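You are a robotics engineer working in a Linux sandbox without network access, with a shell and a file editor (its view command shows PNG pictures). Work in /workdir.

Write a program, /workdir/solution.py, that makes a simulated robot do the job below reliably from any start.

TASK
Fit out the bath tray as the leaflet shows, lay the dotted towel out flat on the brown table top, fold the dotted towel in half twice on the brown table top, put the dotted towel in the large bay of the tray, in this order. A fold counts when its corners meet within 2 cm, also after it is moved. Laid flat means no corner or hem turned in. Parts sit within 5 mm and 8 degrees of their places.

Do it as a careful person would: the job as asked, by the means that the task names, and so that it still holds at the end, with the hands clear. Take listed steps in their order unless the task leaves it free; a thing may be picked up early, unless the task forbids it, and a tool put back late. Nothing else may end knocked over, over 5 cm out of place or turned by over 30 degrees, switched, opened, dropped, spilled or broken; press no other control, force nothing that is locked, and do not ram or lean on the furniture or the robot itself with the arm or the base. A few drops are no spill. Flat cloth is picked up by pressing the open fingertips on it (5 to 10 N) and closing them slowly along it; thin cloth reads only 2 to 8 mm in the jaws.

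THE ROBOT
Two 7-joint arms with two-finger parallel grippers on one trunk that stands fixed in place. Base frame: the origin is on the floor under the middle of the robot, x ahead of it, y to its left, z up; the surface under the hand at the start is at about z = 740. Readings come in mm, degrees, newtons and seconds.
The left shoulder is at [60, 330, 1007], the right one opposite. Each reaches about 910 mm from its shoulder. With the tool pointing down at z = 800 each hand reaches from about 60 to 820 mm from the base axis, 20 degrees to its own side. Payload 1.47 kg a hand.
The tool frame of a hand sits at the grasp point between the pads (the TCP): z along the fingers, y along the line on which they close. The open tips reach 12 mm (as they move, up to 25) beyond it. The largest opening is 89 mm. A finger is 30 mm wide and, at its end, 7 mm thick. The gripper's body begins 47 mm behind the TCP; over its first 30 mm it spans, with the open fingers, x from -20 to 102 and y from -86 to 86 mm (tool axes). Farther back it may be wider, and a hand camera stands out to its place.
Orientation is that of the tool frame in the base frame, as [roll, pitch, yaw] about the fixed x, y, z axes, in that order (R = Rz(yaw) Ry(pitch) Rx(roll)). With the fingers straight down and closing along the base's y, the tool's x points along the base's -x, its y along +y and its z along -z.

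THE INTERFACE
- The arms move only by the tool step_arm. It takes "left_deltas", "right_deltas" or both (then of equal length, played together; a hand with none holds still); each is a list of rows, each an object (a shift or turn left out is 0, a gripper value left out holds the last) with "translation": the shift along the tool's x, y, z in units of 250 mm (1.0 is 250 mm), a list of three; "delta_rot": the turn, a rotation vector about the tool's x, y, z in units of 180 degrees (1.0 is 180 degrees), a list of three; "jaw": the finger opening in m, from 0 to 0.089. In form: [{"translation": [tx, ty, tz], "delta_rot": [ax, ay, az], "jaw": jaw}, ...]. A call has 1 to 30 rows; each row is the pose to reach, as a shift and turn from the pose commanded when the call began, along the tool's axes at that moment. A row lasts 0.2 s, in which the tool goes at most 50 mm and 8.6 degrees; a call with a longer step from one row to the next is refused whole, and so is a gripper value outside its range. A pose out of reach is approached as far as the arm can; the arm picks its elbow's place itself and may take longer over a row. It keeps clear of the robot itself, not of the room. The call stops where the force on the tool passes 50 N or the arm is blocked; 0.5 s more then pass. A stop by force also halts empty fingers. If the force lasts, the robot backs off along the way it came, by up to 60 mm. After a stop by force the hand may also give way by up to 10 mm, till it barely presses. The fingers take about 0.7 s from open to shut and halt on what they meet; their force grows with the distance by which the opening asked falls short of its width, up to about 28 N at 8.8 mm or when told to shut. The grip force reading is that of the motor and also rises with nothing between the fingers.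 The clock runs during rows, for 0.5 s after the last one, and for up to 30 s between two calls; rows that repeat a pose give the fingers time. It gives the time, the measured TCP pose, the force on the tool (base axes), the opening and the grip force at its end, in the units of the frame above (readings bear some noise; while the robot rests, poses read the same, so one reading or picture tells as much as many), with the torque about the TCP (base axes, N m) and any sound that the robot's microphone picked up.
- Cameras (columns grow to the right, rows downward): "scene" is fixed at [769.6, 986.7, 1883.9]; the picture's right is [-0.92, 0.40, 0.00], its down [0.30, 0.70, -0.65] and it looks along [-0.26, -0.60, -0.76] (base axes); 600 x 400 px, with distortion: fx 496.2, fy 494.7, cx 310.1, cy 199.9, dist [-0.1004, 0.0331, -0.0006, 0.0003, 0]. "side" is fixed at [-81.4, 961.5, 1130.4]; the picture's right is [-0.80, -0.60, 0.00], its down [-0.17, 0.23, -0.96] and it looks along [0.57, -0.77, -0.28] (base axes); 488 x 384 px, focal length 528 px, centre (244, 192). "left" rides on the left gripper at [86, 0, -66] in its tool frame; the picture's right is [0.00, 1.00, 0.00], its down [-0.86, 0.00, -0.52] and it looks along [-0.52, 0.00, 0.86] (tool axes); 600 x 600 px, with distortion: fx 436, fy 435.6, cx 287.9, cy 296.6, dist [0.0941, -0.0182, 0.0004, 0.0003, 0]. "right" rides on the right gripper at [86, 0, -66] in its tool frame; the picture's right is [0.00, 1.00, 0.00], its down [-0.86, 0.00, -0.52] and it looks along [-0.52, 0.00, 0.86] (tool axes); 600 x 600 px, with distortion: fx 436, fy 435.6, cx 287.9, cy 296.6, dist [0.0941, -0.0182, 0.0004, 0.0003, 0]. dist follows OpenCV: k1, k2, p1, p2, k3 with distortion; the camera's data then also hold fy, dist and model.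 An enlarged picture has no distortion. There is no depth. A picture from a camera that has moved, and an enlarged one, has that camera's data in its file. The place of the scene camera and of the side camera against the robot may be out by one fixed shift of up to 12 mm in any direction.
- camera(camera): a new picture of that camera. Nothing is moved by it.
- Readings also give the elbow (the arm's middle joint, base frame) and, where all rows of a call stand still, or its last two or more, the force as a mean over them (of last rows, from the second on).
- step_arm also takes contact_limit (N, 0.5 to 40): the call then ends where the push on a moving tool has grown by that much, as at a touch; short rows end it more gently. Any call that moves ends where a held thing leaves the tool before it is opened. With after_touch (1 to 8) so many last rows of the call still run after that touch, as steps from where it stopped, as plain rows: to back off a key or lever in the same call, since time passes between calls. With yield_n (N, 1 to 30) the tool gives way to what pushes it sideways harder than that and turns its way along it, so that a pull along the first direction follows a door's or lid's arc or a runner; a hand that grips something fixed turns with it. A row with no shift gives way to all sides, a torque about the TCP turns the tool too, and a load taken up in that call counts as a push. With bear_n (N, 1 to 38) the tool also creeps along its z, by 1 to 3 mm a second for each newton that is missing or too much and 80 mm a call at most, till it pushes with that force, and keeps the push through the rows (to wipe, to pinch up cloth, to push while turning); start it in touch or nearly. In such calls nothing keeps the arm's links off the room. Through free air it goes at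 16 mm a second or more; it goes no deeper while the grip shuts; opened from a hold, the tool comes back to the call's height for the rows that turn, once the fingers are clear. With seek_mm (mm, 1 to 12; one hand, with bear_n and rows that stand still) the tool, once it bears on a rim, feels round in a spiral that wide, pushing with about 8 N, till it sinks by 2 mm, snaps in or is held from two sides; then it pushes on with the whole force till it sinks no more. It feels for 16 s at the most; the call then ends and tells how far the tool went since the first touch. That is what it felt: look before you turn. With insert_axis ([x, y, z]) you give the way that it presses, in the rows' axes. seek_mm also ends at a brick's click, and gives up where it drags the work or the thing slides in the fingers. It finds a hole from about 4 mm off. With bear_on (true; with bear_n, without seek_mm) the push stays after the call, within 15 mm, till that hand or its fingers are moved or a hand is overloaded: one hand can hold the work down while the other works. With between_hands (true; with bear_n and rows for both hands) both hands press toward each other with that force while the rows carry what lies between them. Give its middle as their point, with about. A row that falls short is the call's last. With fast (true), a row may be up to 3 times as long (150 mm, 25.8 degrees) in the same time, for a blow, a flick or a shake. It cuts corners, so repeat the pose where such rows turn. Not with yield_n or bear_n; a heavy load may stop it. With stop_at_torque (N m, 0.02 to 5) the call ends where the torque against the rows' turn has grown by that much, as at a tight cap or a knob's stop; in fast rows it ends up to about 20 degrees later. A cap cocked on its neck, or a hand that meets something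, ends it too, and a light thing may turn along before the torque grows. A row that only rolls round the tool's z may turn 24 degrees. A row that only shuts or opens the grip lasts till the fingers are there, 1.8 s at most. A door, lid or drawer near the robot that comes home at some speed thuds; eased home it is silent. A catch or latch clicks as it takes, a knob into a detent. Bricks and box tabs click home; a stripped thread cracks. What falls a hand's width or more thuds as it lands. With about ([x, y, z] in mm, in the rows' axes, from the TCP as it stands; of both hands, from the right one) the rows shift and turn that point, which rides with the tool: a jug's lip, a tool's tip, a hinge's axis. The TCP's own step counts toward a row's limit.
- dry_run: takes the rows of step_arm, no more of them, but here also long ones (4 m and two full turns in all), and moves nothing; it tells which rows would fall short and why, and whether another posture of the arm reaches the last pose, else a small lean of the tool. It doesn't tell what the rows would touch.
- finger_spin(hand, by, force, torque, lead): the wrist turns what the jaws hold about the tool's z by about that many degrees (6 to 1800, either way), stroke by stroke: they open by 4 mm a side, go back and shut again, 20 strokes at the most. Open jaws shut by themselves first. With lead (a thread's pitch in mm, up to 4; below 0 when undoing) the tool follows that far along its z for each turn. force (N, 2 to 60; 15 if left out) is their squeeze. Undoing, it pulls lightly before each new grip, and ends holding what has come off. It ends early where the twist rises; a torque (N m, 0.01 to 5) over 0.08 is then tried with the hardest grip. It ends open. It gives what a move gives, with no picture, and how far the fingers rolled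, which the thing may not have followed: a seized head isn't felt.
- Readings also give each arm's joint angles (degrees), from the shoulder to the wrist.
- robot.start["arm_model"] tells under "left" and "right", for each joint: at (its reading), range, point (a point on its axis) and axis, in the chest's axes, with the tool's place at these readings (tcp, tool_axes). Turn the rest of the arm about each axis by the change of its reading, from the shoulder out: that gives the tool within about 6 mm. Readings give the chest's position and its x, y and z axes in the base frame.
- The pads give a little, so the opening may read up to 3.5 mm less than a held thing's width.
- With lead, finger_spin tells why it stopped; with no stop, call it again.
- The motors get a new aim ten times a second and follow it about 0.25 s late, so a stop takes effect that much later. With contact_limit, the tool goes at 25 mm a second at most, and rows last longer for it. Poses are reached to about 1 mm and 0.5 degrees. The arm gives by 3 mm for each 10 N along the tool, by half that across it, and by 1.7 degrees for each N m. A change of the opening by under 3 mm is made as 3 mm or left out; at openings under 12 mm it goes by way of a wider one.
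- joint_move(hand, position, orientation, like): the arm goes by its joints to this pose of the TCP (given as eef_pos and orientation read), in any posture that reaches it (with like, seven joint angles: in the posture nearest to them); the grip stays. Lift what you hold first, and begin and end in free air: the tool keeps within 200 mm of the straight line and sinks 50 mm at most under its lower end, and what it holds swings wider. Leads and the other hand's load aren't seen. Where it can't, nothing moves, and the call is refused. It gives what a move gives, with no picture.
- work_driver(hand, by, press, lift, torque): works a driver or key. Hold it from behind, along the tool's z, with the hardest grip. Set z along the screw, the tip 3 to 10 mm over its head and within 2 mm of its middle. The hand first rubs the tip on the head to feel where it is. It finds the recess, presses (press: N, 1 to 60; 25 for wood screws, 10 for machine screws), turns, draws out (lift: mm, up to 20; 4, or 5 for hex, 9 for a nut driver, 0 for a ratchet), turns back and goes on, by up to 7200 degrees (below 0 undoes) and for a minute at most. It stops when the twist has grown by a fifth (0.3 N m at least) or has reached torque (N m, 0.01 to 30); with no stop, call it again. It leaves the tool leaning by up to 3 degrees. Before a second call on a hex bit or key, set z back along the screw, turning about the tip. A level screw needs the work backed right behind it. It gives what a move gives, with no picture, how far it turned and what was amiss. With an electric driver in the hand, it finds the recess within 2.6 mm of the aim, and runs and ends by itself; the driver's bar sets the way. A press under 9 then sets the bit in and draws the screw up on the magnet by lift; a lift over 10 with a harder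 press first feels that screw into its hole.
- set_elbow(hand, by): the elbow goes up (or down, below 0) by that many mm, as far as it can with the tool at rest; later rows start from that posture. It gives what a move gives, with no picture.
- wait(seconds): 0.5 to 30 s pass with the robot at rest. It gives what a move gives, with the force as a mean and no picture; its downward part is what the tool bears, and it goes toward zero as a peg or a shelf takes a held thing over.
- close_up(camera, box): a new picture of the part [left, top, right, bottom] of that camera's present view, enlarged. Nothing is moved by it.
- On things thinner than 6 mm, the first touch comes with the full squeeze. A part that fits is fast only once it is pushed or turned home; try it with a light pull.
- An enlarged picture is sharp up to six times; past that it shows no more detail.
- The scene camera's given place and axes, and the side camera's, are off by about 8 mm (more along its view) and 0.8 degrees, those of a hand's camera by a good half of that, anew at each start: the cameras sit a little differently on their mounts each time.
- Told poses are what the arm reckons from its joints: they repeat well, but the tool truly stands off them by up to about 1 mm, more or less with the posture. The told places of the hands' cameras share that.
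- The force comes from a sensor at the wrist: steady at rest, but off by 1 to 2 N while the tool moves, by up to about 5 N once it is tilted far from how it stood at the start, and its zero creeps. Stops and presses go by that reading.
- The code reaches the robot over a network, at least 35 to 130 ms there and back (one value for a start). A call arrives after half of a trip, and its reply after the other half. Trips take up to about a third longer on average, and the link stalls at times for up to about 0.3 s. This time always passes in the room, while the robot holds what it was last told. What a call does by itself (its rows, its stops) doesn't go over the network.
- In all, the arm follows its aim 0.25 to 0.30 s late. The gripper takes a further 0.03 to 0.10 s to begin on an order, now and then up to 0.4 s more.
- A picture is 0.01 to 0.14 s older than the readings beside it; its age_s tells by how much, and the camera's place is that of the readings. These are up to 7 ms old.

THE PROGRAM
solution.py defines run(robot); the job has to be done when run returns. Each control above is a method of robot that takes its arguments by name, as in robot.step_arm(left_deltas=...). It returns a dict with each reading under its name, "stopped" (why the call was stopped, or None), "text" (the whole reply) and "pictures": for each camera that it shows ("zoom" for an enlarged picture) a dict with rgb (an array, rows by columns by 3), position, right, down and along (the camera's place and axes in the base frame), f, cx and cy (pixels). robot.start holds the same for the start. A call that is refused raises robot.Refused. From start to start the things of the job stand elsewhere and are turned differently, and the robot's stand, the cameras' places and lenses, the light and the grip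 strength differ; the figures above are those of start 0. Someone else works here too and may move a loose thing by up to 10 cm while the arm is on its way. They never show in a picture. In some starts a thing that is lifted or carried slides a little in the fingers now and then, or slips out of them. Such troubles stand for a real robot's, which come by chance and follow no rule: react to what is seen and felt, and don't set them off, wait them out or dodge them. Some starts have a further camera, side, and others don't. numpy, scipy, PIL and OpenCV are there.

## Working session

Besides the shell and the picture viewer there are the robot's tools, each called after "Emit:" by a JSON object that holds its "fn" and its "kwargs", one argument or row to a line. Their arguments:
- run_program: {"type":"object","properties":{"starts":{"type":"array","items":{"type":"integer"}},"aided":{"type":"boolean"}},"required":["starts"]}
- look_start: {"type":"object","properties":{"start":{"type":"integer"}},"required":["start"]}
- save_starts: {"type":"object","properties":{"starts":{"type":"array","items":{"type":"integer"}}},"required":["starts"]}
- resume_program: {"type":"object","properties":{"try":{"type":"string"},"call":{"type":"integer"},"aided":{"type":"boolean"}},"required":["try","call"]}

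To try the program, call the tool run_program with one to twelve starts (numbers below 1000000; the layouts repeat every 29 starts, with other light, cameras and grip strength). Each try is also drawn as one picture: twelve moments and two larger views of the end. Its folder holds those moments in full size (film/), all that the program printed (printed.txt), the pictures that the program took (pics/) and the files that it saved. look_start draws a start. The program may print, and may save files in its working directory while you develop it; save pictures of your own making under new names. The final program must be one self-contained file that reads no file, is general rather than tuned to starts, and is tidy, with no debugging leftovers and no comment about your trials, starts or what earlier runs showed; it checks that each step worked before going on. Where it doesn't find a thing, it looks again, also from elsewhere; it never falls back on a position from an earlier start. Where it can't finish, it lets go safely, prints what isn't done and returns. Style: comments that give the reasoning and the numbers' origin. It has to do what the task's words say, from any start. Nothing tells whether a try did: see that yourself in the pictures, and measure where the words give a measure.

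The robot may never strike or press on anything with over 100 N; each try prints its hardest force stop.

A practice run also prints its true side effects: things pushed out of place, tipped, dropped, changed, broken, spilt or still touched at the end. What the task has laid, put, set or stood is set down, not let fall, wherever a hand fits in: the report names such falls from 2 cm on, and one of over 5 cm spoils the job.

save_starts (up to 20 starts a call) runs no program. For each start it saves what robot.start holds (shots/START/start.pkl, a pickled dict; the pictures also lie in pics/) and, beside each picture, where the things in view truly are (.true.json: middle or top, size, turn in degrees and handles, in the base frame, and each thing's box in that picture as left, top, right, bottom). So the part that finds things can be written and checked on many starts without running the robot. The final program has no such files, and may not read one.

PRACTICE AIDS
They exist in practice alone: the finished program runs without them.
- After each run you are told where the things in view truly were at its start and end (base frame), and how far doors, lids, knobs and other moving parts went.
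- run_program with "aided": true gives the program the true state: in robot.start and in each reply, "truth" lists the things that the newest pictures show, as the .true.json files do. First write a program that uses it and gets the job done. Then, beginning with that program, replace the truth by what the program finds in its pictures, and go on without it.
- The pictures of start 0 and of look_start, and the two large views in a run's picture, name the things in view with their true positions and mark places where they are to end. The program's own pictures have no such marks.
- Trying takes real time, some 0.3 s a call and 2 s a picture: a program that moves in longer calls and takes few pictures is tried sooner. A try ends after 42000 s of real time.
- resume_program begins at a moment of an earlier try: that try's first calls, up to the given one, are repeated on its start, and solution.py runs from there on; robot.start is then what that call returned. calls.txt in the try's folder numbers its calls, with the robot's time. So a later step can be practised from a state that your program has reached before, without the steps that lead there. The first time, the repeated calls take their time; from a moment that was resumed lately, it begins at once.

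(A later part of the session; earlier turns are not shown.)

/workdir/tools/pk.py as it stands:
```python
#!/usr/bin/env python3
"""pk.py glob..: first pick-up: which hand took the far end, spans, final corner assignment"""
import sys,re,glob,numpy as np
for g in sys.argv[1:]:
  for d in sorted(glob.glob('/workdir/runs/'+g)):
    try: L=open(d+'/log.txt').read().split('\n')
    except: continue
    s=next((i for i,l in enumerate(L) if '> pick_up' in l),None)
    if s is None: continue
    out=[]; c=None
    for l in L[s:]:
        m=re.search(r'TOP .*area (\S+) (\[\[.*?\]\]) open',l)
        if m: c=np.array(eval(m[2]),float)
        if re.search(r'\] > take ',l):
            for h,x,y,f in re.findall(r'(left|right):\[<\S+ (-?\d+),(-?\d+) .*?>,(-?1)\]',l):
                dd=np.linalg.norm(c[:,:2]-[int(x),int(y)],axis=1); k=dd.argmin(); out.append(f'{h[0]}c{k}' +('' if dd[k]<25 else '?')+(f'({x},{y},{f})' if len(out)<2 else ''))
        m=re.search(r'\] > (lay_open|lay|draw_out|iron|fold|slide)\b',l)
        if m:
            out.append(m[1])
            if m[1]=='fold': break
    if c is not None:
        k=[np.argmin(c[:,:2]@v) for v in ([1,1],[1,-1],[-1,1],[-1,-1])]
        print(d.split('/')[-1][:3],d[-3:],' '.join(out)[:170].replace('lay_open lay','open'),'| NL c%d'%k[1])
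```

Emit:
{"fn": "run_program", "kwargs": {
  "starts": [435,436,437,438,440,441,443,445,448,451,457,462],
  "aided": true
}}

```text
start 435: the program ran to its end; ended at 900 s after 416 calls; force stops 1, the hardest at 61 N; side effects: none; picture: runs/059_start435/film.png
truly, at the start (base frame, mm): bottle stand middle [387.0, 312.0, 765.0], turned 120.0 degrees; small shampoo bottle middle [572.0, 503.0, 785.0], turned -98.0 degrees; small conditioner bottle middle [422.0, 605.0, 785.0], turned 71.0 degrees; small body wash bottle middle [437.0, 496.0, 785.0], turned 69.0 degrees; blue soap dish middle [529.0, 281.0, 765.0], turned 45.0 degrees; yuzu soap middle [503.0, 422.0, 753.0], turned 2.0 degrees; dotted towel middle [505.0, 148.0, 762.0], its own corners [[503.0, 128.0, 741.0], [618.0, 114.0, 748.0], [429.0, 98.0, 772.0], [340.0, 139.0, 741.0]], 22% lying open; brown table top top [640.0, 50.0, 740.0], turned -90.0 degrees; large bay of the tray top [475.0, -280.0, 746.0], turned -90.0 degrees; cypress bath tray middle [475.0, -250.0, 761.0], turned -90.0 degrees; leaflet middle [765.0, -68.0, 873.0], turned -94.0 degrees
truly, at the end (base frame, mm): bottle stand middle [524.0, -145.0, 771.0], turned 89.0 degrees; small shampoo bottle middle [572.0, -145.0, 791.0], turned -131.0 degrees; small conditioner bottle middle [523.0, -144.0, 791.0], turned 43.0 degrees; small body wash bottle middle [476.0, -145.0, 791.0], turned 69.0 degrees; blue soap dish middle [398.0, -143.0, 771.0], turned -91.0 degrees; yuzu soap middle [397.0, -142.0, 801.0], turned 88.0 degrees; dotted towel middle [479.0, -281.0, 751.0], its own corners [[389.0, -368.0, 747.0], [381.0, -354.0, 751.0], [375.0, -358.0, 753.0], [387.0, -361.0, 752.0]],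 26% lying open; brown table top top [640.0, 50.0, 740.0], turned -90.0 degrees; large bay of the tray top [475.0, -282.0, 746.0], turned -91.0 degrees; cypress bath tray middle [475.0, -252.0, 761.0], turned -91.0 degrees

start 436: the program ran to its end; ended at 1049 s after 466 calls; force stops 0; side effects: none; picture: runs/059_start436/film.png
truly, at the start (base frame, mm): bottle stand middle [475.0, 253.0, 765.0], turned -164.0 degrees; small shampoo bottle middle [657.0, 261.0, 785.0], turned -13.0 degrees; small conditioner bottle middle [738.0, 443.0, 785.0], turned 142.0 degrees; small body wash bottle middle [469.0, 502.0, 785.0], turned 176.0 degrees; blue soap dish middle [559.0, 431.0, 765.0], turned 43.0 degrees; yuzu soap middle [603.0, 196.0, 753.0], turned -68.0 degrees; dotted towel middle [545.0, 60.0, 765.0], its own corners [[557.0, 73.0, 741.0], [678.0, 45.0, 750.0], [455.0, 60.0, 768.0], [382.0, 30.0, 742.0]], 22% lying open; brown table top top [690.0, 0.0, 740.0], turned -90.0 degrees; large bay of the tray top [525.0, -330.0, 746.0], turned -90.0 degrees; cypress bath tray middle [525.0, -300.0, 761.0], turned -90.0 degrees
truly, at the end (base frame, mm): bottle stand middle [572.0, -192.0, 771.0], turned -90.0 degrees; small shampoo bottle middle [619.0, -192.0, 791.0], turned -43.0 degrees; small conditioner bottle middle [572.0, -191.0, 791.0], turned 46.0 degrees; small body wash bottle middle [524.0, -192.0, 791.0], turned 163.0 degrees; blue soap dish middle [446.0, -192.0, 771.0], turned -89.0 degrees; yuzu soap middle [446.0, -193.0, 801.0], turned -90.0 degrees; dotted towel middle [534.0, -334.0, 749.0], its own corners [[444.0, -418.0, 747.0], [436.0, -412.0, 748.0], [434.0, -414.0, 749.0], [444.0, -416.0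, 756.0]], 26% lying open; brown table top top [690.0, 0.0, 740.0], turned -90.0 degrees; large bay of the tray top [525.0, -330.0, 746.0], turned -90.0 degrees; cypress bath tray middle [525.0, -300.0, 761.0], turned -90.0 degrees

start 437: the program ran to its end; ended at 1318 s after 622 calls; force stops 0; side effects: none; picture: runs/059_start437/film.png
truly, at the start (base frame, mm): bottle stand middle [430.0, 383.0, 765.0], turned 119.0 degrees; small shampoo bottle middle [240.0, 450.0, 785.0], turned 43.0 degrees; small conditioner bottle middle [472.0, 263.0, 785.0], turned 93.0 degrees; small body wash bottle middle [322.0, 480.0, 785.0], turned 105.0 degrees; blue soap dish middle [708.0, 456.0, 765.0], turned -17.0 degrees; yuzu soap middle [423.0, 525.0, 753.0], turned -126.0 degrees; dotted towel middle [379.0, 52.0, 763.0], its own corners [[408.0, 62.0, 741.0], [503.0, 31.0, 752.0], [308.0, -28.0, 781.0], [230.0, 4.0, 741.0]], 23% lying open; brown table top top [540.0, 50.0, 740.0], turned -90.0 degrees; large bay of the tray top [375.0, -280.0, 746.0], turned -90.0 degrees; cypress bath tray middle [375.0, -250.0, 761.0], turned -90.0 degrees; leaflet middle [717.0, 99.0, 873.0], turned -87.0 degrees
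truly, at the end (base frame, mm): bottle stand middle [421.0, -141.0, 771.0], turned 90.0 degrees; small shampoo bottle middle [468.0, -140.0, 791.0], turned -10.0 degrees; small conditioner bottle middle [421.0, -140.0, 791.0], turned 32.0 degrees; small body wash bottle middle [374.0, -141.0, 791.0], turned 75.0 degrees; blue soap dish middle [296.0, -142.0, 771.0], turned 90.0 degrees; yuzu soap middle [297.0, -142.0, 801.0], turned -90.0 degrees; dotted towel middle [439.0, 359.0, 745.0], its own corners [[386.0, 569.0, 745.0], [430.0, 475.0, 741.0], [535.0, 119.0, 745.0], [301.0, 263.0, 741.0]], 66% lying open; brown table top top [540.0, 50.0, 740.0], turned -90.0 degrees; large bay of the tray top [375.0, -280.0, 746.0], turned -90.0 degrees; cypress bath tray middle [375.0, -250.0, 761.0], turned -90.0 degrees
EXC

start 438: the program ran to its end; ended at 847 s after 388 calls; force stops 0; side effects: none; picture: runs/059_start438/film.png
truly, at the start (base frame, mm): bottle stand middle [371.0, 367.0, 765.0], turned 0.0 degrees; small shampoo bottle middle [577.0, 270.0, 785.0], turned 5.0 degrees; small conditioner bottle middle [598.0, 370.0, 785.0], turned 101.0 degrees; small body wash bottle middle [439.0, 326.0, 785.0], turned 166.0 degrees; blue soap dish middle [579.0, 184.0, 765.0], turned 110.0 degrees; yuzu soap middle [670.0, 406.0, 753.0], turned 116.0 degrees; dotted towel middle [523.0, -21.0, 762.0], its own corners [[533.0, -8.0, 741.0], [640.0, -30.0, 746.0], [456.0, -50.0, 767.0], [397.0, -94.0, 741.0]], 21% lying open; brown table top top [690.0, -50.0, 740.0], turned -90.0 degrees; large bay of the tray top [525.0, -380.0, 746.0], turned -90.0 degrees; cypress bath tray middle [525.0, -350.0, 761.0], turned -90.0 degrees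; leaflet middle [824.0, -162.0, 873.0], turned -81.0 degrees
truly, at the end (base frame, mm): bottle stand middle [574.0, -243.0, 771.0], turned 89.0 degrees; small shampoo bottle middle [622.0, -243.0, 791.0], turned -43.0 degrees; small conditioner bottle middle [574.0, -244.0, 791.0], turned 56.0 degrees; small body wash bottle middle [526.0, -243.0, 791.0], turned 134.0 degrees; blue soap dish middle [449.0, -241.0, 771.0], turned 90.0 degrees; yuzu soap middle [450.0, -242.0, 801.0], turned 89.0 degrees; dotted towel middle [525.0, -381.0, 750.0], its own corners [[432.0, -461.0, 747.0], [424.0, -455.0, 747.0], [423.0, -458.0, 750.0], [431.0, -456.0, 766.0]], 27% lying open; brown table top top [690.0, -50.0, 740.0], turned -90.0 degrees; large bay of the tray top [525.0, -380.0, 746.0], turned -91.0 degrees; cypress bath tray middle [525.0, -350.0, 761.0], turned -91.0 degrees

start 440: the program ran to its end; ended at 824 s after 379 calls; force stops 0; side effects: none; picture: runs/059_start440/film.png
truly, at the start (base frame, mm): bottle stand middle [411.0, 204.0, 765.0], turned 11.0 degrees; small shampoo bottle middle [676.0, 238.0, 785.0], turned 55.0 degrees; small conditioner bottle middle [750.0, 292.0, 785.0], turned -127.0 degrees; small body wash bottle middle [470.0, 394.0, 785.0], turned -3.0 degrees; blue soap dish middle [787.0, 185.0, 765.0], turned 159.0 degrees; yuzu soap middle [544.0, 242.0, 753.0], turned -62.0 degrees; dotted towel middle [601.0, -38.0, 762.0], its own corners [[603.0, -34.0, 741.0], [717.0, -81.0, 748.0], [509.0, -25.0, 756.0], [437.0, -36.0, 741.0]], 21% lying open; brown table top top [690.0, -100.0, 740.0], turned -90.0 degrees; large bay of the tray top [525.0, -430.0, 746.0], turned -90.0 degrees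; cypress bath tray middle [525.0, -400.0, 761.0], turned -90.0 degrees; folded blue t-shirt middle [522.0, 975.0, 771.0], turned -89.0 degrees; folded blue t-shirt middle [525.0, 980.0, 750.0], turned -91.0 degrees
truly, at the end (base frame, mm): bottle stand middle [573.0, -291.0, 771.0], turned -91.0 degrees; small shampoo bottle middle [622.0, -291.0, 791.0], turned 8.0 degrees; small conditioner bottle middle [574.0, -292.0, 791.0], turned -171.0 degrees; small body wash bottle middle [525.0, -292.0, 791.0], turned -45.0 degrees; blue soap dish middle [447.0, -290.0, 771.0], turned 89.0 degrees; yuzu soap middle [448.0, -289.0, 801.0], turned -91.0 degrees; dotted towel middle [535.0, -433.0, 749.0], its own corners [[444.0, -516.0, 747.0], [439.0, -508.0, 747.0], [433.0, -507.0, 759.0], [440.0, -507.0, 762.0]], 27% lying open; brown table top top [690.0, -100.0, 740.0], turned -90.0 degrees; large bay of the tray top [523.0, -429.0, 746.0], turned -91.0 degrees; cypress bath tray middle [524.0, -399.0, 761.0], turned -91.0 degrees

start 441: the program ran to its end; ended at 754 s after 365 calls; force stops 0; side effects: none; picture: runs/059_start441/film.png
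truly, at the start (base frame, mm): bottle stand middle [536.0, 101.0, 765.0], turned -159.0 degrees; small shampoo bottle middle [421.0, 362.0, 785.0], turned 38.0 degrees; small conditioner bottle middle [629.0, 18.0, 785.0], turned 41.0 degrees; small body wash bottle middle [432.0, 275.0, 785.0], turned 84.0 degrees; blue soap dish middle [586.0, 311.0, 765.0], turned -67.0 degrees; yuzu soap middle [787.0, 86.0, 753.0], turned 163.0 degrees; dotted towel middle [554.0, -69.0, 762.0], its own corners [[581.0, -65.0, 741.0], [678.0, -70.0, 751.0], [495.0, -84.0, 766.0], [406.0, -128.0, 742.0]], 22% lying open; brown table top top [690.0, -150.0, 740.0], turned -90.0 degrees; large bay of the tray top [525.0, -480.0, 746.0], turned -90.0 degrees; cypress bath tray middle [525.0, -450.0, 761.0], turned -90.0 degrees
truly, at the end (base frame, mm): bottle stand middle [573.0, -341.0, 771.0], turned 90.0 degrees; small shampoo bottle middle [620.0, -341.0, 791.0], turned -9.0 degrees; small conditioner bottle middle [573.0, -341.0, 791.0], turned 9.0 degrees; small body wash bottle middle [525.0, -342.0, 791.0], turned 39.0 degrees; blue soap dish middle [447.0, -341.0, 771.0], turned -90.0 degrees; yuzu soap middle [447.0, -342.0, 801.0], turned 90.0 degrees; dotted towel middle [540.0, -482.0, 749.0], its own corners [[450.0, -566.0, 747.0], [442.0, -562.0, 747.0], [441.0, -563.0, 749.0], [446.0, -559.0, 754.0]], 25% lying open; brown table top top [690.0, -150.0, 740.0], turned -90.0 degrees; large bay of the tray top [525.0, -480.0, 746.0], turned -90.0 degrees; cypress bath tray middle [525.0, -450.0, 761.0], turned -90.0 degrees

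start 443: the program ran to its end; ended at 1112 s after 493 calls; force stops 1, the hardest at 62 N; side effects: none; picture: runs/059_start443/film.png
truly, at the start (base frame, mm): bottle stand middle [500.0, 284.0, 765.0], turned 146.0 degrees; small shampoo bottle middle [674.0, 411.0, 785.0], turned 40.0 degrees; small conditioner bottle middle [461.0, 438.0, 785.0], turned 30.0 degrees; small body wash bottle middle [487.0, 169.0, 785.0], turned 22.0 degrees; blue soap dish middle [714.0, 187.0, 765.0], turned 42.0 degrees; yuzu soap middle [811.0, 355.0, 753.0], turned 67.0 degrees; dotted towel middle [611.0, 74.0, 760.0], its own corners [[627.0, 71.0, 741.0], [716.0, 4.0, 750.0], [524.0, 58.0, 756.0], [457.0, 75.0, 741.0]], 23% lying open; brown table top top [740.0, 0.0, 740.0], turned -90.0 degrees; large bay of the tray top [575.0, -330.0, 746.0], turned -90.0 degrees; cypress bath tray middle [575.0, -300.0, 761.0], turned -90.0 degrees
truly, at the end (base frame, mm): bottle stand middle [621.0, -191.0, 771.0], turned -90.0 degrees; small shampoo bottle middle [669.0, -190.0, 791.0], turned 10.0 degrees; small conditioner bottle middle [621.0, -191.0, 791.0], turned -9.0 degrees; small body wash bottle middle [573.0, -192.0, 791.0], turned -11.0 degrees; blue soap dish middle [496.0, -192.0, 771.0], turned -90.0 degrees; yuzu soap middle [495.0, -192.0, 801.0], turned 89.0 degrees; dotted towel middle [578.0, -326.0, 751.0], its own corners [[678.0, -251.0, 748.0], [680.0, -259.0, 747.0], [670.0, -260.0, 753.0], [683.0, -243.0, 747.0]], 27% lying open; brown table top top [740.0, 0.0, 740.0], turned -90.0 degrees; large bay of the tray top [575.0, -330.0, 746.0], turned -90.0 degrees; cypress bath tray middle [575.0, -300.0, 761.0], turned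 -90.0 degrees

start 445: the program ran to its end; ended at 755 s after 356 calls; force stops 0; side effects: none; picture: runs/059_start445/film.png
truly, at the start (base frame, mm): bottle stand middle [406.0, 431.0, 765.0], turned 99.0 degrees; small shampoo bottle middle [357.0, 284.0, 785.0], turned -132.0 degrees; small conditioner bottle middle [367.0, 171.0, 785.0], turned 108.0 degrees; small body wash bottle middle [614.0, 226.0, 785.0], turned 38.0 degrees; blue soap dish middle [747.0, 184.0, 765.0], turned -18.0 degrees; yuzu soap middle [534.0, 188.0, 753.0], turned -9.0 degrees; dotted towel middle [429.0, -46.0, 762.0], its own corners [[433.0, -50.0, 741.0], [547.0, -91.0, 749.0], [334.0, -64.0, 766.0], [267.0, -65.0, 741.0]], 23% lying open; brown table top top [590.0, -100.0, 740.0], turned -90.0 degrees; large bay of the tray top [425.0, -430.0, 746.0], turned -90.0 degrees; cypress bath tray middle [425.0, -400.0, 761.0], turned -90.0 degrees; leaflet middle [713.0, -130.0, 873.0], turned -87.0 degrees
truly, at the end (base frame, mm): bottle stand middle [475.0, -291.0, 771.0], turned 90.0 degrees; small shampoo bottle middle [522.0, -292.0, 791.0], turned 171.0 degrees; small conditioner bottle middle [475.0, -292.0, 791.0], turned 45.0 degrees; small body wash bottle middle [427.0, -291.0, 791.0], turned 25.0 degrees; blue soap dish middle [351.0, -292.0, 771.0], turned -90.0 degrees; yuzu soap middle [353.0, -294.0, 801.0], turned -90.0 degrees; dotted towel middle [429.0, -435.0, 750.0], its own corners [[341.0, -518.0, 747.0], [330.0, -512.0, 747.0], [334.0, -518.0, 750.0], [336.0, -514.0, 762.0]], 26% lying open; brown table top top [590.0, -100.0, 740.0], turned -90.0 degrees; large bay of the tray top [429.0, -430.0, 746.0], turned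 -90.0 degrees; cypress bath tray middle [429.0, -400.0, 761.0], turned -90.0 degrees

start 448: the program ran to its end; ended at 1075 s after 486 calls; force stops 0; side effects: none; picture: runs/059_start448/film.png
truly, at the start (base frame, mm): bottle stand middle [662.0, 353.0, 765.0], turned -160.0 degrees; small shampoo bottle middle [632.0, 150.0, 785.0], turned 17.0 degrees; small conditioner bottle middle [505.0, 346.0, 785.0], turned 101.0 degrees; small body wash bottle middle [566.0, 198.0, 785.0], turned 85.0 degrees; blue soap dish middle [469.0, 259.0, 765.0], turned -177.0 degrees; yuzu soap middle [709.0, 31.0, 753.0], turned -118.0 degrees; dotted towel middle [604.0, -65.0, 761.0], its own corners [[624.0, -74.0, 741.0], [692.0, -156.0, 756.0], [509.0, -42.0, 750.0], [454.0, -7.0, 742.0]], 22% lying open; brown table top top [740.0, -150.0, 740.0], turned -90.0 degrees; large bay of the tray top [575.0, -480.0, 746.0], turned -90.0 degrees; cypress bath tray middle [575.0, -450.0, 761.0], turned -90.0 degrees; folded blue t-shirt middle [572.0, 925.0, 771.0], turned -89.0 degrees; folded blue t-shirt middle [575.0, 930.0, 750.0], turned -91.0 degrees
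truly, at the end (base frame, mm): bottle stand middle [622.0, -340.0, 771.0], turned -90.0 degrees; small shampoo bottle middle [669.0, -339.0, 791.0], turned -26.0 degrees; small conditioner bottle middle [621.0, -339.0, 791.0], turned 63.0 degrees; small body wash bottle middle [574.0, -340.0, 791.0], turned 43.0 degrees; blue soap dish middle [497.0, -341.0, 771.0], turned -90.0 degrees; yuzu soap middle [498.0, -341.0, 801.0], turned -90.0 degrees; dotted towel middle [586.0, -480.0, 750.0], its own corners [[683.0, -398.0, 753.0], [671.0, -390.0, 760.0], [686.0, -408.0, 749.0], [689.0, -412.0, 749.0]], 27% lying open; brown table top top [740.0, -150.0, 740.0], turned -90.0 degrees; large bay of the tray top [575.0, -479.0, 746.0], turned -90.0 degrees; cypress bath tray middle [575.0, -449.0, 761.0], turned -90.0 degrees

start 451: the program ran to its end; ended at 862 s after 412 calls; force stops 1, the hardest at 96 N; side effects: none; picture: runs/059_start451/film.png
truly, at the start (base frame, mm): bottle stand middle [327.0, 305.0, 765.0], turned -35.0 degrees; small shampoo bottle middle [482.0, 505.0, 785.0], turned 42.0 degrees; small conditioner bottle middle [515.0, 155.0, 785.0], turned -93.0 degrees; small body wash bottle middle [699.0, 339.0, 785.0], turned -128.0 degrees; blue soap dish middle [723.0, 251.0, 765.0], turned -112.0 degrees; yuzu soap middle [686.0, 495.0, 753.0], turned 144.0 degrees; dotted towel middle [451.0, 15.0, 762.0], its own corners [[486.0, 4.0, 744.0], [555.0, -59.0, 754.0], [359.0, 4.0, 756.0], [300.0, 47.0, 741.0]], 22% lying open; brown table top top [590.0, 0.0, 740.0], turned -90.0 degrees; large bay of the tray top [425.0, -330.0, 746.0], turned -90.0 degrees; cypress bath tray middle [425.0, -300.0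, 761.0], turned -90.0 degrees; leaflet middle [707.0, -90.0, 873.0], turned -80.0 degrees
truly, at the end (base frame, mm): bottle stand middle [473.0, -192.0, 771.0], turned -90.0 degrees; small shampoo bottle middle [521.0, -191.0, 791.0], turned -18.0 degrees; small conditioner bottle middle [473.0, -191.0, 791.0], turned -136.0 degrees; small body wash bottle middle [425.0, -192.0, 791.0], turned -174.0 degrees; blue soap dish middle [346.0, -192.0, 771.0], turned 90.0 degrees; yuzu soap middle [347.0, -193.0, 801.0], turned 90.0 degrees; dotted towel middle [428.0, -338.0, 750.0], its own corners [[337.0, -425.0, 748.0], [332.0, -417.0, 750.0], [330.0, -419.0, 752.0], [345.0, -425.0, 758.0]], 26% lying open; brown table top top [590.0, 0.0, 740.0], turned -90.0 degrees; large bay of the tray top [425.0, -330.0, 746.0], turned -90.0 degrees; cypress bath tray middle [425.0, -300.0, 761.0], turned -90.0 degrees

start 457: the program ran to its end; ended at 1073 s after 484 calls; force stops 0; side effects: tenugui is still touched; picture: runs/059_start457/film.png
truly, at the start (base frame, mm): bottle stand middle [528.0, 181.0, 765.0], turned -92.0 degrees; small shampoo bottle middle [689.0, 30.0, 785.0], turned 103.0 degrees; small conditioner bottle middle [804.0, 296.0, 785.0], turned -24.0 degrees; small body wash bottle middle [537.0, 283.0, 785.0], turned -93.0 degrees; blue soap dish middle [497.0, 82.0, 765.0], turned 50.0 degrees; yuzu soap middle [689.0, 264.0, 753.0], turned 99.0 degrees; dotted towel middle [613.0, -132.0, 763.0], its own corners [[629.0, -132.0, 741.0], [741.0, -152.0, 752.0], [527.0, -165.0, 761.0], [445.0, -146.0, 742.0]], 22% lying open; brown table top top [740.0, -150.0, 740.0], turned -90.0 degrees; large bay of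 the tray top [575.0, -480.0, 746.0], turned -90.0 degrees; cypress bath tray middle [575.0, -450.0, 761.0], turned -90.0 degrees
truly, at the end (base frame, mm): bottle stand middle [622.0, -342.0, 771.0], turned -90.0 degrees; small shampoo bottle middle [670.0, -341.0, 791.0], turned 74.0 degrees; small conditioner bottle middle [621.0, -342.0, 791.0], turned -53.0 degrees; small body wash bottle middle [575.0, -342.0, 791.0], turned -122.0 degrees; blue soap dish middle [497.0, -342.0, 771.0], turned 90.0 degrees; yuzu soap middle [497.0, -342.0, 801.0], turned 90.0 degrees; dotted towel middle [481.0, 161.0, 745.0], its own corners [[601.0, 7.0, 809.0], [367.0, -41.0, 710.0], [374.0, 350.0, 656.0], [590.0, 352.0, 823.0]], 68% lying open; brown table top top [740.0, -150.0, 740.0], turned -90.0 degrees; large bay of the tray top [575.0, -479.0, 746.0], turned -90.0 degrees; leaflet middle [855.0, -91.0, 873.0], turned -86.0 degrees; cypress bath tray middle [575.0, -449.0, 761.0], turned -90.0 degrees
EXC

start 462: the program ran to its end; ended at 1090 s after 501 calls; force stops 1, the hardest at 59 N; side effects: tenugui is still touched; picture: runs/059_start462/film.png
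truly, at the start (base frame, mm): bottle stand middle [396.0, 211.0, 765.0], turned 149.0 degrees; small shampoo bottle middle [505.0, 110.0, 785.0], turned -110.0 degrees; small conditioner bottle middle [539.0, 45.0, 785.0], turned -49.0 degrees; small body wash bottle middle [355.0, 343.0, 785.0], turned 34.0 degrees; blue soap dish middle [721.0, 188.0, 765.0], turned 23.0 degrees; yuzu soap middle [560.0, 251.0, 753.0], turned -6.0 degrees; dotted towel middle [470.0, -108.0, 765.0], its own corners [[485.0, -97.0, 741.0], [575.0, -148.0, 747.0], [410.0, -86.0, 752.0], [314.0, -134.0, 741.0]], 20% lying open; brown table top top [640.0, -150.0, 740.0], turned -90.0 degrees; large bay of the tray top [475.0, -480.0, 746.0], turned -90.0 degrees; cypress bath tray middle [475.0, -450.0, 761.0], turned -90.0 degrees; leaflet middle [835.0, -112.0, 873.0], turned -100.0 degrees
truly, at the end (base frame, mm): bottle stand middle [524.0, -341.0, 771.0], turned 89.0 degrees; small shampoo bottle middle [572.0, -342.0, 791.0], turned -154.0 degrees; small conditioner bottle middle [523.0, -341.0, 791.0], turned -124.0 degrees; small body wash bottle middle [476.0, -341.0, 791.0], turned -27.0 degrees; blue soap dish middle [398.0, -341.0, 771.0], turned 90.0 degrees; yuzu soap middle [399.0, -342.0, 801.0], turned -90.0 degrees; dotted towel middle [401.0, 282.0, 866.0], its own corners [[396.0, 271.0, 1055.0], [451.0, 227.0, 812.0], [442.0, 188.0, 741.0], [390.0, 358.0, 760.0]], 12% lying open; brown table top top [640.0, -150.0, 740.0], turned -90.0 degrees; large bay of the tray top [476.0, -479.0, 746.0], turned -90.0 degrees
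EXC
```

```bash
cd /workdir; for d in runs/059_start*; do echo $d $(grep -E "DONE|REFOLD|END|Trying" $d/log.txt | cut -c1-100 | tr '\n' '|'); done; python3 tools/pk.py '059_*'; python3 tools/nl.py '059_*' | cut -c1-220; python3 tools/stag.py '059_*'
```

```text
runs/059_start435 [50 126s 286r] Trying again: the fingers met something on their way to the bottle stand.|[328 715s 1514r] Trying again: the move was stopped: stopped in row 6 (right hand): the force on the|[416 900s 2078r] DONE hems False gap 18.2 xy 17.2|[416 900s 2078r] END|
runs/059_start436 [36 106s 271r] Trying again: the fingers met something on their way to the bottle stand.|[58 153s 325r] Trying again: the move was stopped: stopped in row 5 (left hand): the held thing left|[92 227s 399r] Trying again: the move was stopped: stopped in row 5 (right hand): the held thing lef|[176 398s 586r] Trying again: the move was stopped: stopped in row 6 (right hand): the held thing le|[466 1049s 2166r] DONE hems False gap 12.4 xy 10.8|[466 1049s 2166r] END|
runs/059_start437 [308 636s 1423r] Trying again: the right hand fell short.|[325 673s 1467r] Trying again: the right hand fell short.|[340 709s 1496r] Trying again: the right hand fell short.|[523 1098s 2526r] Trying again: the right hand fell short.|[538 1134s 2550r] Trying again: the right hand fell short.|[553 1170s 2575r] Trying again: the right hand fell short.|[622 1318s 2951r] END|
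runs/059_start438 [189 414s 618r] Trying again: the soap has moved between the fingers.|[388 847s 1983r] DONE hems False gap 20.3 xy 10.0|[388 847s 1983r] END|
runs/059_start440 [379 824s 1970r] DONE hems False gap 18.6 xy 14.2|[379 824s 1970r] END|
runs/059_start441 [365 754s 2016r] DONE hems False gap 10.7 xy 9.5|[365 754s 2016r] END|
runs/059_start443 [361 805s 1995r] Trying again: the move was stopped: stopped in row 6 (right hand): the force on the|[493 1112s 2647r] DONE hems True gap 22.2 xy 21.4|[493 1112s 2647r] END|
runs/059_start445 [356 755s 1884r] DONE hems False gap 16.3 xy 12.5|[356 755s 1884r] END|
runs/059_start448 [486 1075s 2446r] DONE hems True gap 30.5 xy 28.4|[486 1075s 2446r] END|
runs/059_start451 [306 629s 1516r] Trying again: the move was stopped: stopped in row 6 (right hand): the force on the|[322 665s 1562r] Trying again: the right hand fell short.|[412 862s 2125r] DONE hems False gap 17.2 xy 16.2|[412 862s 2125r] END|
runs/059_start457 [484 1073s 2976r] END|
runs/059_start462 [162 352s 558r] Trying again: the soap has moved between the fingers.|[501 1090s 2954r] END|
059 435 rc3(342,139,1) lc1(618,111,-1) lay_open lc0 fold | NL c1
059 436 rc3(383,30,1) lc1(680,44,-1) lay_open lc0 iron slide fold | NL c1
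059 437 rc3(213,0,1) lc1(500,27,-1) lay_open lc0 iron fold | NL c1
059 438 rc3(389,-104,1) lc1(641,-32,-1) lay_open lc0 iron fold | NL c1
059 440 slide rc3(433,-77,1) lc1 lay_open lc0 iron iron fold | NL c1
059 441 rc3(408,-128,1) lc1(680,-74,-1) lay_open lc0 iron iron fold | NL c1
059 443 rc3(445,84,1) lc1(711,5,-1) lay_open lc0 iron slide slide fold | NL c0
059 445 rc3(269,-65,1) lc1(548,-92,-1) lay_open lc0 iron fold | NL c1
059 448 lc3(457,-7,-1) rc1(680,-151,1) lay_open lc2 iron iron slide iron iron slide iron fold | NL c3
059 451 rc3(288,48,1) lc1(546,-54,-1) lay_open lc0 iron iron fold | NL c1
059 457 slide rc3(451,-167,1) lc1? lay_open rc2 rc3? lc1 lay_open rc3 lay_open rc0 lay_open lc2 lay_open lc3 lc2 rc1? lay_open lc3 rc0? lay_open rc1? lc3? lay_open lc2? rc1 iron  | NL c3
059 462 rc3(315,-135,1) lc1(577,-150,-1) lay_open lc3 lay_open lc1 lay_open rc3? lc1? rc2 lc0 lay_open lc1 rc3 lc0? iron rc2 lc1 lay_open lc0? lay_open lc3? lay_open lc0 rc2 lay_ | NL c0
059:435 NRc2:z 8 m0 NLc1:z11 m7 FRc3:z 7 m5 FLc0:z 0 m3 held 33 28 R ( -5, -2,  4) L (  3,  1,  9) 
059:436 NRc2:z 4 m1 NLc1:z 1 m0 FRc3:z 8 m6 FLc0:z 2 m3 held 33 28 R ( -4, -3,  4) L ( -3,  1,  2) 
059:437 NRc2:z 5 m1 NLc1:z 0 m3 FRc3:z28 m7 FLc0:z 3 m3 held 17 18 R  L  
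059:437 NRc3:z 0 m1 NLc0:z 0 m1 FRc2:z 1 m2 FLc1:z21 m1 held  4 31 R ( -2, 18, -1) L (  9,  2,  5) ( 11,  2,  3)
059:438 NRc2:z 4 m1 NLc1:z 1 m5 FRc3:z20 m4 FLc0:z 2 m3 held 35 25 R (  0, -1,  8) L (  1,  3,  3) 
059:440 NRc2:z 0 m0 NLc1:z 6 m4 FRc3:z 6 m6 FLc0:z 0 m4 held 33 12 R ( -5, -4,  3) L ( 10, -5, 13) (  5,  1,  7)
059:441 NRc2:z 3 m0 NLc1:z 1 m2 FRc3:z 3 m7 FLc0:z 3 m2 held 33 29 R ( -6, -4,  5) L ( -2,  3,  4) 
059:443 NRc3:z 0 m1 NLc0:z 0 m1 FRc2:z 0 m3 FLc1:z 0 m2 held 37 29 R ( -7,  2,  1) L ( -1,  3,  2) 
059:445 NRc2:z 0 m0 NLc1:z 0 m7 FRc3:z21 m1 FLc0:z 4 m4 held 33 31 R ( -7,  8,  1) L (  2, 11,  0) 
059:448 NRc0:z 6 m1 NLc3:z 6 m5 FRc1:z10 m1 FLc2:z 0 m4 held 29 15 R (  1,  6, 10) L (  7,  0, 10) 
059:451 NRc2:z 1 m1 NLc1:z 0 m3 FRc3:z26 m1 FLc0:z 0 m1 held 34 30 R ( -2,  5,  0) L (  2,  8,  0) 
059_start435
    374 stow    c0(  0,  0,^ 0) c1( -2, -0,^ 3) c2(  6,  4,^ 4) c3( -4,  8,^ 6) gap 12
    385 stow    c0(  0,  0,^ 0) c1( -2,  1,^ 3) c2(  6,  4,^ 4) c3( -4,  7,^ 6) gap 11
    416 inspect c0(  0,  0,^ 0) c1(  7,-13,^ 4) c2( 13, -8,^ 6) c3(  2, -7,^ 5) gap 18 w4.0
059_start436
    427 stow    c0(  0,  0,^ 0) c1(  0,  3,^ 3) c2( -2,  2,^17) c3(-14, 12,^20) gap 27
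    436 stow    c0(  0,  0,^ 0) c1(  1,  4,^ 3) c2(  2, -0,^10) c3(-12, 12,^15) gap 23
    466 inspect c0(  0,  0,^ 0) c1(  8, -6,^ 1) c2( 10, -4,^ 2) c3( -0, -2,^ 9) gap 12 w4.0
059_start438
    349 stow    c0(  0,  0,^ 0) c2(  4,  8,^ 0) c1(  3,  1,^ 1) c3( -6, 14,^14) gap 21
    358 stow    c0(  0,  0,^ 0) c2(  5,  8,^ 1) c1(  3,  2,^ 1) c3( -6, 12,^15) gap 20
    388 inspect c0(  0,  0,^ 0) c2(  9, -3,^ 3) c1(  8, -6,^ 0) c3(  1, -5,^19) gap 20 w4.4
059_start440
    339 stow    c0(  0,  0,^ 0) c1(  1, -3,^ 4) c3( -6,  8,^16) c2(  4, -0,^20) gap 20
    349 stow    c0(  0,  0,^ 0) c1(  1, -3,^ 2) c3( -5,  7,^15) c2(  5, -0,^14) gap 17
    379 inspect c0(  0,  0,^ 0) c1(  5, -8,^ 0) c3(  4, -9,^15) c2( 11, -8,^12) gap 19 w4.9
059_start441
    326 stow    c0(  0,  0,^ 0) c1(  3,  3,^ 1) c2(  1,  6,^ 2) c3( -6,  9,^ 8) gap 13
    335 stow    c0(  0,  0,^ 0) c1(  2,  3,^ 1) c2(  1,  4,^ 3) c3( -6,  8,^ 7) gap 12
    365 inspect c0(  0,  0,^ 0) c1(  8, -4,^ 0) c2(  9, -3,^ 2) c3(  4, -7,^ 7) gap 11 w4.8
059_start443
    410 stow    c1(  0,  0,^ 0) c3(  8,  9,^ 1) c0(  0,  3,^ 2) c2( -2,  9,^ 3) gap 11
    420 stow    c1(  0,  0,^ 0) c3( 10,  9,^ 0) c0(  1,  2,^ 2) c2(  2,-23,^ 5) gap 33
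    430 stow    c1(  0,  0,^ 0) c3(  9, 10,^ 0) c0(  0,  2,^ 2) c2( -3,-19,^ 5) gap 31
    454 stow    c1(  0,  0,^ 0) c3(  9, 10,^ 0) c0(  1,  3,^ 2) c2( -1,-16,^ 5) gap 28
    463 stow    c1(  0,  0,^ 0) c3(  9, 11,^ 0) c0( -0,  2,^ 2) c2( -5,-12,^ 6) gap 27
    493 inspect c1(  0,  0,^ 0) c3(  4, 16,^ 0) c0( -2,  8,^ 1) c2(-10, -1,^ 6) gap 22 w4.0
059_start445
    316 stow    c0(  0,  0,^ 0) c1(  8, -1,^ 2) c2(  5,  2,^ 7) c3(  3, -4,^15) gap 16
    326 stow    c0(  0,  0,^ 0) c1(  9, -1,^ 1) c2(  6,  1,^ 5) c3(  4, -3,^14) gap 15
    356 inspect c0(  0,  0,^ 0) c1( 11, -6,^ 0) c2(  7, -0,^ 3) c3(  5, -4,^15) gap 16 w4.8
059_start448
    414 stow    c2(  0,  0,^ 0) c3(  2, -7,^ 7) c0(  1, -2,^14) c1( -4,  3,^22) gap 23
    423 stow    c2(  0,  0,^ 0) c3(  2, -6,^ 3) c0(  2, -1,^ 9) c1( -4,  5,^18) gap 20
    447 stow    c2(  0,  0,^ 0) c3(  3, -6,^ 0) c0(  1,  0,^ 7) c1( -8,  8,^12) gap 21
    456 stow    c2(  0,  0,^ 0) c3(  2, -6,^ 0) c0( -0,  2,^ 6) c1(-10,  8,^12) gap 23
    486 inspect c2(  0,  0,^ 0) c3(  3, -4,^ 0) c0( -2, 10,^ 4) c1(-14, 18,^11) gap 30 w4.9
059_start451
    369 stow    c0(  0,  0,^ 0) c1(  0,  1,^ 2) c2(  1, -7,^16) c3( -8,  2,^18) gap 20
    380 stow    c0(  0,  0,^ 0) c1(  1,  1,^ 2) c2(  3,-11,^ 2) c3( -9,  3,^13) gap 21
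    412 inspect c0(  0,  0,^ 0) c1(  4, -8,^ 2) c2(  6, -6,^ 4) c3( -8,  0,^10) gap 17 w4.0
```

```bash
cd /workdir; for s in 435 443 451 462; do echo == $s; grep -n -B7 -A3 "stopped: .*50 N\|stopped: .*passed\|stopped: .*blocked" runs/059_start$s/log.txt | cut -c1-220 | head -30; done; grep -h "stopped:" runs/059_start*/log.txt | sed -E 's/.*stopped: //; s/row [0-9]+//' | sort | uniq -c
```

```text
== 435
628-[324 709s 1467r]   . stopped: stopped in row 7 (left hand): the force on the tool changed by as much as was asked; the c
629-[325 712s 1494r]   . step_ l14 [405.8,102.8,766.3,179.7,0.3,4.0] F[0.3,-2.0,6.7] w4.0 g28 q[0,16,33,138,-23,33,52]
630-[326 714s 1501r]   . step_ l2 [403.8,119.5,784.9,180.2,-0.2,0.4] F[0.3,-0.1,0.0] w4.0 g28 q[-7,10,37,142,-12,31,41]
631-[326 714s 1501r] PINCHED {left:4.0}
632-[327 714s 1503r]   look right view70
633-[327 714s 1503r] PEEK held [[346,488,741],[347,485,750],[282,91,767],[278,95,762]] {right:[270,112,740],left:[404,120,761]}
634-[328 715s 1514r]   . step_ l23 [430.1,118.1,768.1,179.7,-2.5,-6.3] F[-3.5,-0.1,3.8] w4.0 g28 q[-11,17,37,139,-7,27,31] r23 [284.5,104.3,766.9,2.0,-4.5,18.8] F[4.9,-0.4,1.8] w2.4 g23 q[28,22,32,137,13,11,-138]
635:[328 715s 1514r]   . stopped: stopped in row 6 (right hand): the force on the tool passed its limit at 61 N (the reading
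636:[328 715s 1514r] Trying again: the move was stopped: stopped in row 6 (right hand): the force on the tool passed its limit at 61 N (the readings are from after the stop); the commanded pose is now the measured one.
637-[328 715s 1514r] > recover
638-[329 716s 1521r]   . step_ l1 [429.9,117.0,769.3,179.5,-2.7,-6.3] F[0.8,-0.7,2.5] w29.9 g0 q[-11,17,37,138,-7,28,31]
639-[330 718s 1528r]   . step_ l4 [431.7,122.4,889.4,179.5,-2.6,-6.5] F[0.9,0.0,-0.2] w29.9 g0 q[-17,-4,43,134,12,49,17]
== 443
660-[357 798s 1950r]   . stopped: stopped in row 7 (left hand): the force on the tool changed by as much as was asked; the c
661-[358 802s 1975r]   . step_ l14 [505.3,5.4,766.6,179.6,0.2,4.2] F[-0.3,-1.8,5.0] w8.2 g28 q[4,40,38,104,-36,50,60]
662-[359 804s 1984r]   . step_ l2 [504.7,22.9,784.8,180.3,-0.0,0.4] F[-0.5,-0.4,0.1] w8.2 g27 q[-2,36,41,110,-32,47,56]
663-[359 804s 1984r] PINCHED {left:8.2}
664-[360 804s 1986r]   look right view71
665-[360 804s 1986r] PEEK held [[445,391,743],[447,389,741],[381,-5,763],[376,-6,765]] {right:[371,13,740],left:[505,23,760]}
666-[361 805s 1995r]   . step_ l23 [531.4,21.2,768.9,179.5,-1.7,-5.4] F[-3.2,0.1,0.6] w4.3 g17 q[-5,41,41,106,-30,43,50] r23 [377.9,8.8,766.2,2.1,-4.4,19.5] F[0.6,3.1,3.7] w2.3 g25 q[-15,30,53,138,-16,16,-135]
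667:[361 805s 1995r]   . stopped: stopped in row 6 (right hand): the force on the tool passed its limit at 62 N (the reading
668:[361 805s 1995r] Trying again: the move was stopped: stopped in row 6 (right hand): the force on the tool passed its limit at 62 N (the readings are from after the stop); the commanded pose is now the measured one.
669-[361 805s 1995r] > recover
670-[362 806s 2000r]   . step_ l1 [533.3,18.7,770.7,179.4,-1.5,-5.6] F[-0.6,-0.5,0.2] w30.4 g0 q[-5,41,41,106,-30,43,50]
671-[363 808s 2006r]   . step_ l4 [533.6,23.4,890.1,179.4,-1.4,-5.6] F[-0.9,-0.4,-0.4] w30.4 g0 q[-12,30,50,102,-21,57,45]
== 451
559-[302 623s 1469r]   . stopped: stopped in row 3 (left hand): the force on the tool changed by as much as was asked; the c
560-[303 626s 1496r]   . step_ l14 [356.5,108.2,766.3,180.2,-0.1,4.5] F[0.0,-1.9,6.5] w4.4 g28 q[-3,9,39,147,-19,30,53]
561-[304 627s 1503r]   . step_ l2 [353.0,127.3,785.0,180.2,-0.0,0.2] F[0.2,0.2,-0.1] w4.4 g28 q[-8,0,43,152,-1,28,36]
562-[304 627s 1503r] PINCHED {left:4.4}
563-[305 627s 1505r]   look right view64
564-[305 627s 1505r] PEEK held [[294,489,741],[296,495,741],[221,99,763],[221,99,761]] {right:[221,116,740],left:[353,127,761]}
565-[306 629s 1516r]   . step_ l24 [380.5,125.4,769.0,179.4,-2.3,-5.9] F[-1.6,1.2,0.6] w4.4 g28 q[-11,8,41,149,2,24,27] r24 [231.4,109.9,766.6,2.8,-4.4,18.3] F[2.2,1.1,0.8] w2.4 g23 q[30,20,35,141,6,8,-127]
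566:[306 629s 1516r]   . stopped: stopped in row 6 (right hand): the force on the tool passed its limit at 96 N (the reading
567:[306 629s 1516r] Trying again: the move was stopped: stopped in row 6 (right hand): the force on the tool passed its limit at 96 N (the readings are from after the stop); the commanded pose is now the measured one.
568-[306 629s 1516r] > recover
569-[307 630s 1522r]   . step_ l1 [380.2,124.5,769.1,179.2,-2.5,-5.9] F[-0.3,-0.5,2.4] w29.2 g0 q[-11,9,41,148,1,24,27]
570-[308 632s 1529r]   . step_ l4 [381.7,129.4,889.0,179.2,-2.5,-5.9] F[-0.1,0.1,-0.4] w29.6 g0 q[-12,-15,40,143,21,50,13]
== 462
421-[206 436s 639r]   . step_ r11 [328.2,-134.4,902.6,-264.4,0.0,-0.1] F[0.1,-0.2,0.2] w88.7 g0 q[-15,-33,49,148,29,58,97]
422-[207 436s 640r]   look right view49
423-[207 436s 640r] > close_on right:[<C- 317,-133 a6 s0.95 f1.0>,1] 46
424-[208 437s 641r]   . step_ r3 [329.7,-131.7,784.9,-263.9,-0.2,-0.0] F[0.3,0.1,0.3] w46.4 g0 q[-31,-9,71,156,18,28,107]
425-[209 439s 648r]   . step_ r7 [329.4,-131.9,765.3,-264.1,0.2,0.1] F[0.2,0.0,1.5] w46.4 g0 q[-41,3,76,157,-8,22,126]
426-[209 439s 648r]   . stopped: stopped in row 7 (right hand): the force on the tool changed by as much as was asked; the 
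427-[210 442s 661r]   . step_ r12 [338.4,-128.5,766.4,-264.1,1.9,0.1] F[-1.1,-0.5,4.5] w7.2 g0 q[-37,5,71,156,-15,21,132]
428:[210 442s 661r]   . stopped: stopped in row 8 (right hand): the force on the tool passed its limit at 59 N (the reading
429-[211 443s 670r]   . step_ r3 [363.8,-128.0,787.9,-264.0,0.2,0.0] F[0.0,-0.2,0.2] w11.6 g0 q[-42,4,74,151,-7,28,123]
430-[211 443s 670r] PINCHED {right:11.6}
431-[212 444s 674r]   . step_ r1 [364.3,-129.2,788.4,-264.1,0.1,2.7] F[0.0,-0.1,0.2] w11.6 g0 q[-46,1,78,152,2,26,114]
     75 stopped in  (left hand): the force on the tool changed by as much as was asked; the 
    130 stopped in  (left hand): the force on the tool changed by as much as was asked; the c
      1 stopped in  (left hand): the held thing left the tool; the commanded pose is now the 
      1 stopped in  (left hand): the held thing left the tool; the commanded pose is now the measured one.
      2 stopped in  (right hand): it sank and bears again, or is held from two sides; the com
     26 stopped in  (right hand): the force on the tool changed by as much as was asked; the
    117 stopped in  (right hand): the force on the tool changed by as much as was asked; the 
      1 stopped in  (right hand): the force on the tool passed its limit at 59 N (the reading
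      1 stopped in  (right hand): the force on the tool passed its limit at 61 N (the reading
      1 stopped in  (right hand): the force on the tool passed its limit at 61 N (the readings are from after the stop); the commanded pose is now the measured one.
      1 stopped in  (right hand): the force on the tool passed its limit at 62 N (the reading
      1 stopped in  (right hand): the force on the tool passed its limit at 62 N (the readings are from after the stop); the commanded pose is now the measured one.
      1 stopped in  (right hand): the force on the tool passed its limit at 96 N (the reading
      1 stopped in  (right hand): the force on the tool passed its limit at 96 N (the readings are from after the stop); the commanded pose is now the measured one.
      2 stopped in  (right hand): the held thing left the tool; the commanded pose is now the
      2 stopped in  (right hand): the held thing left the tool; the commanded pose is now the measured one.
```

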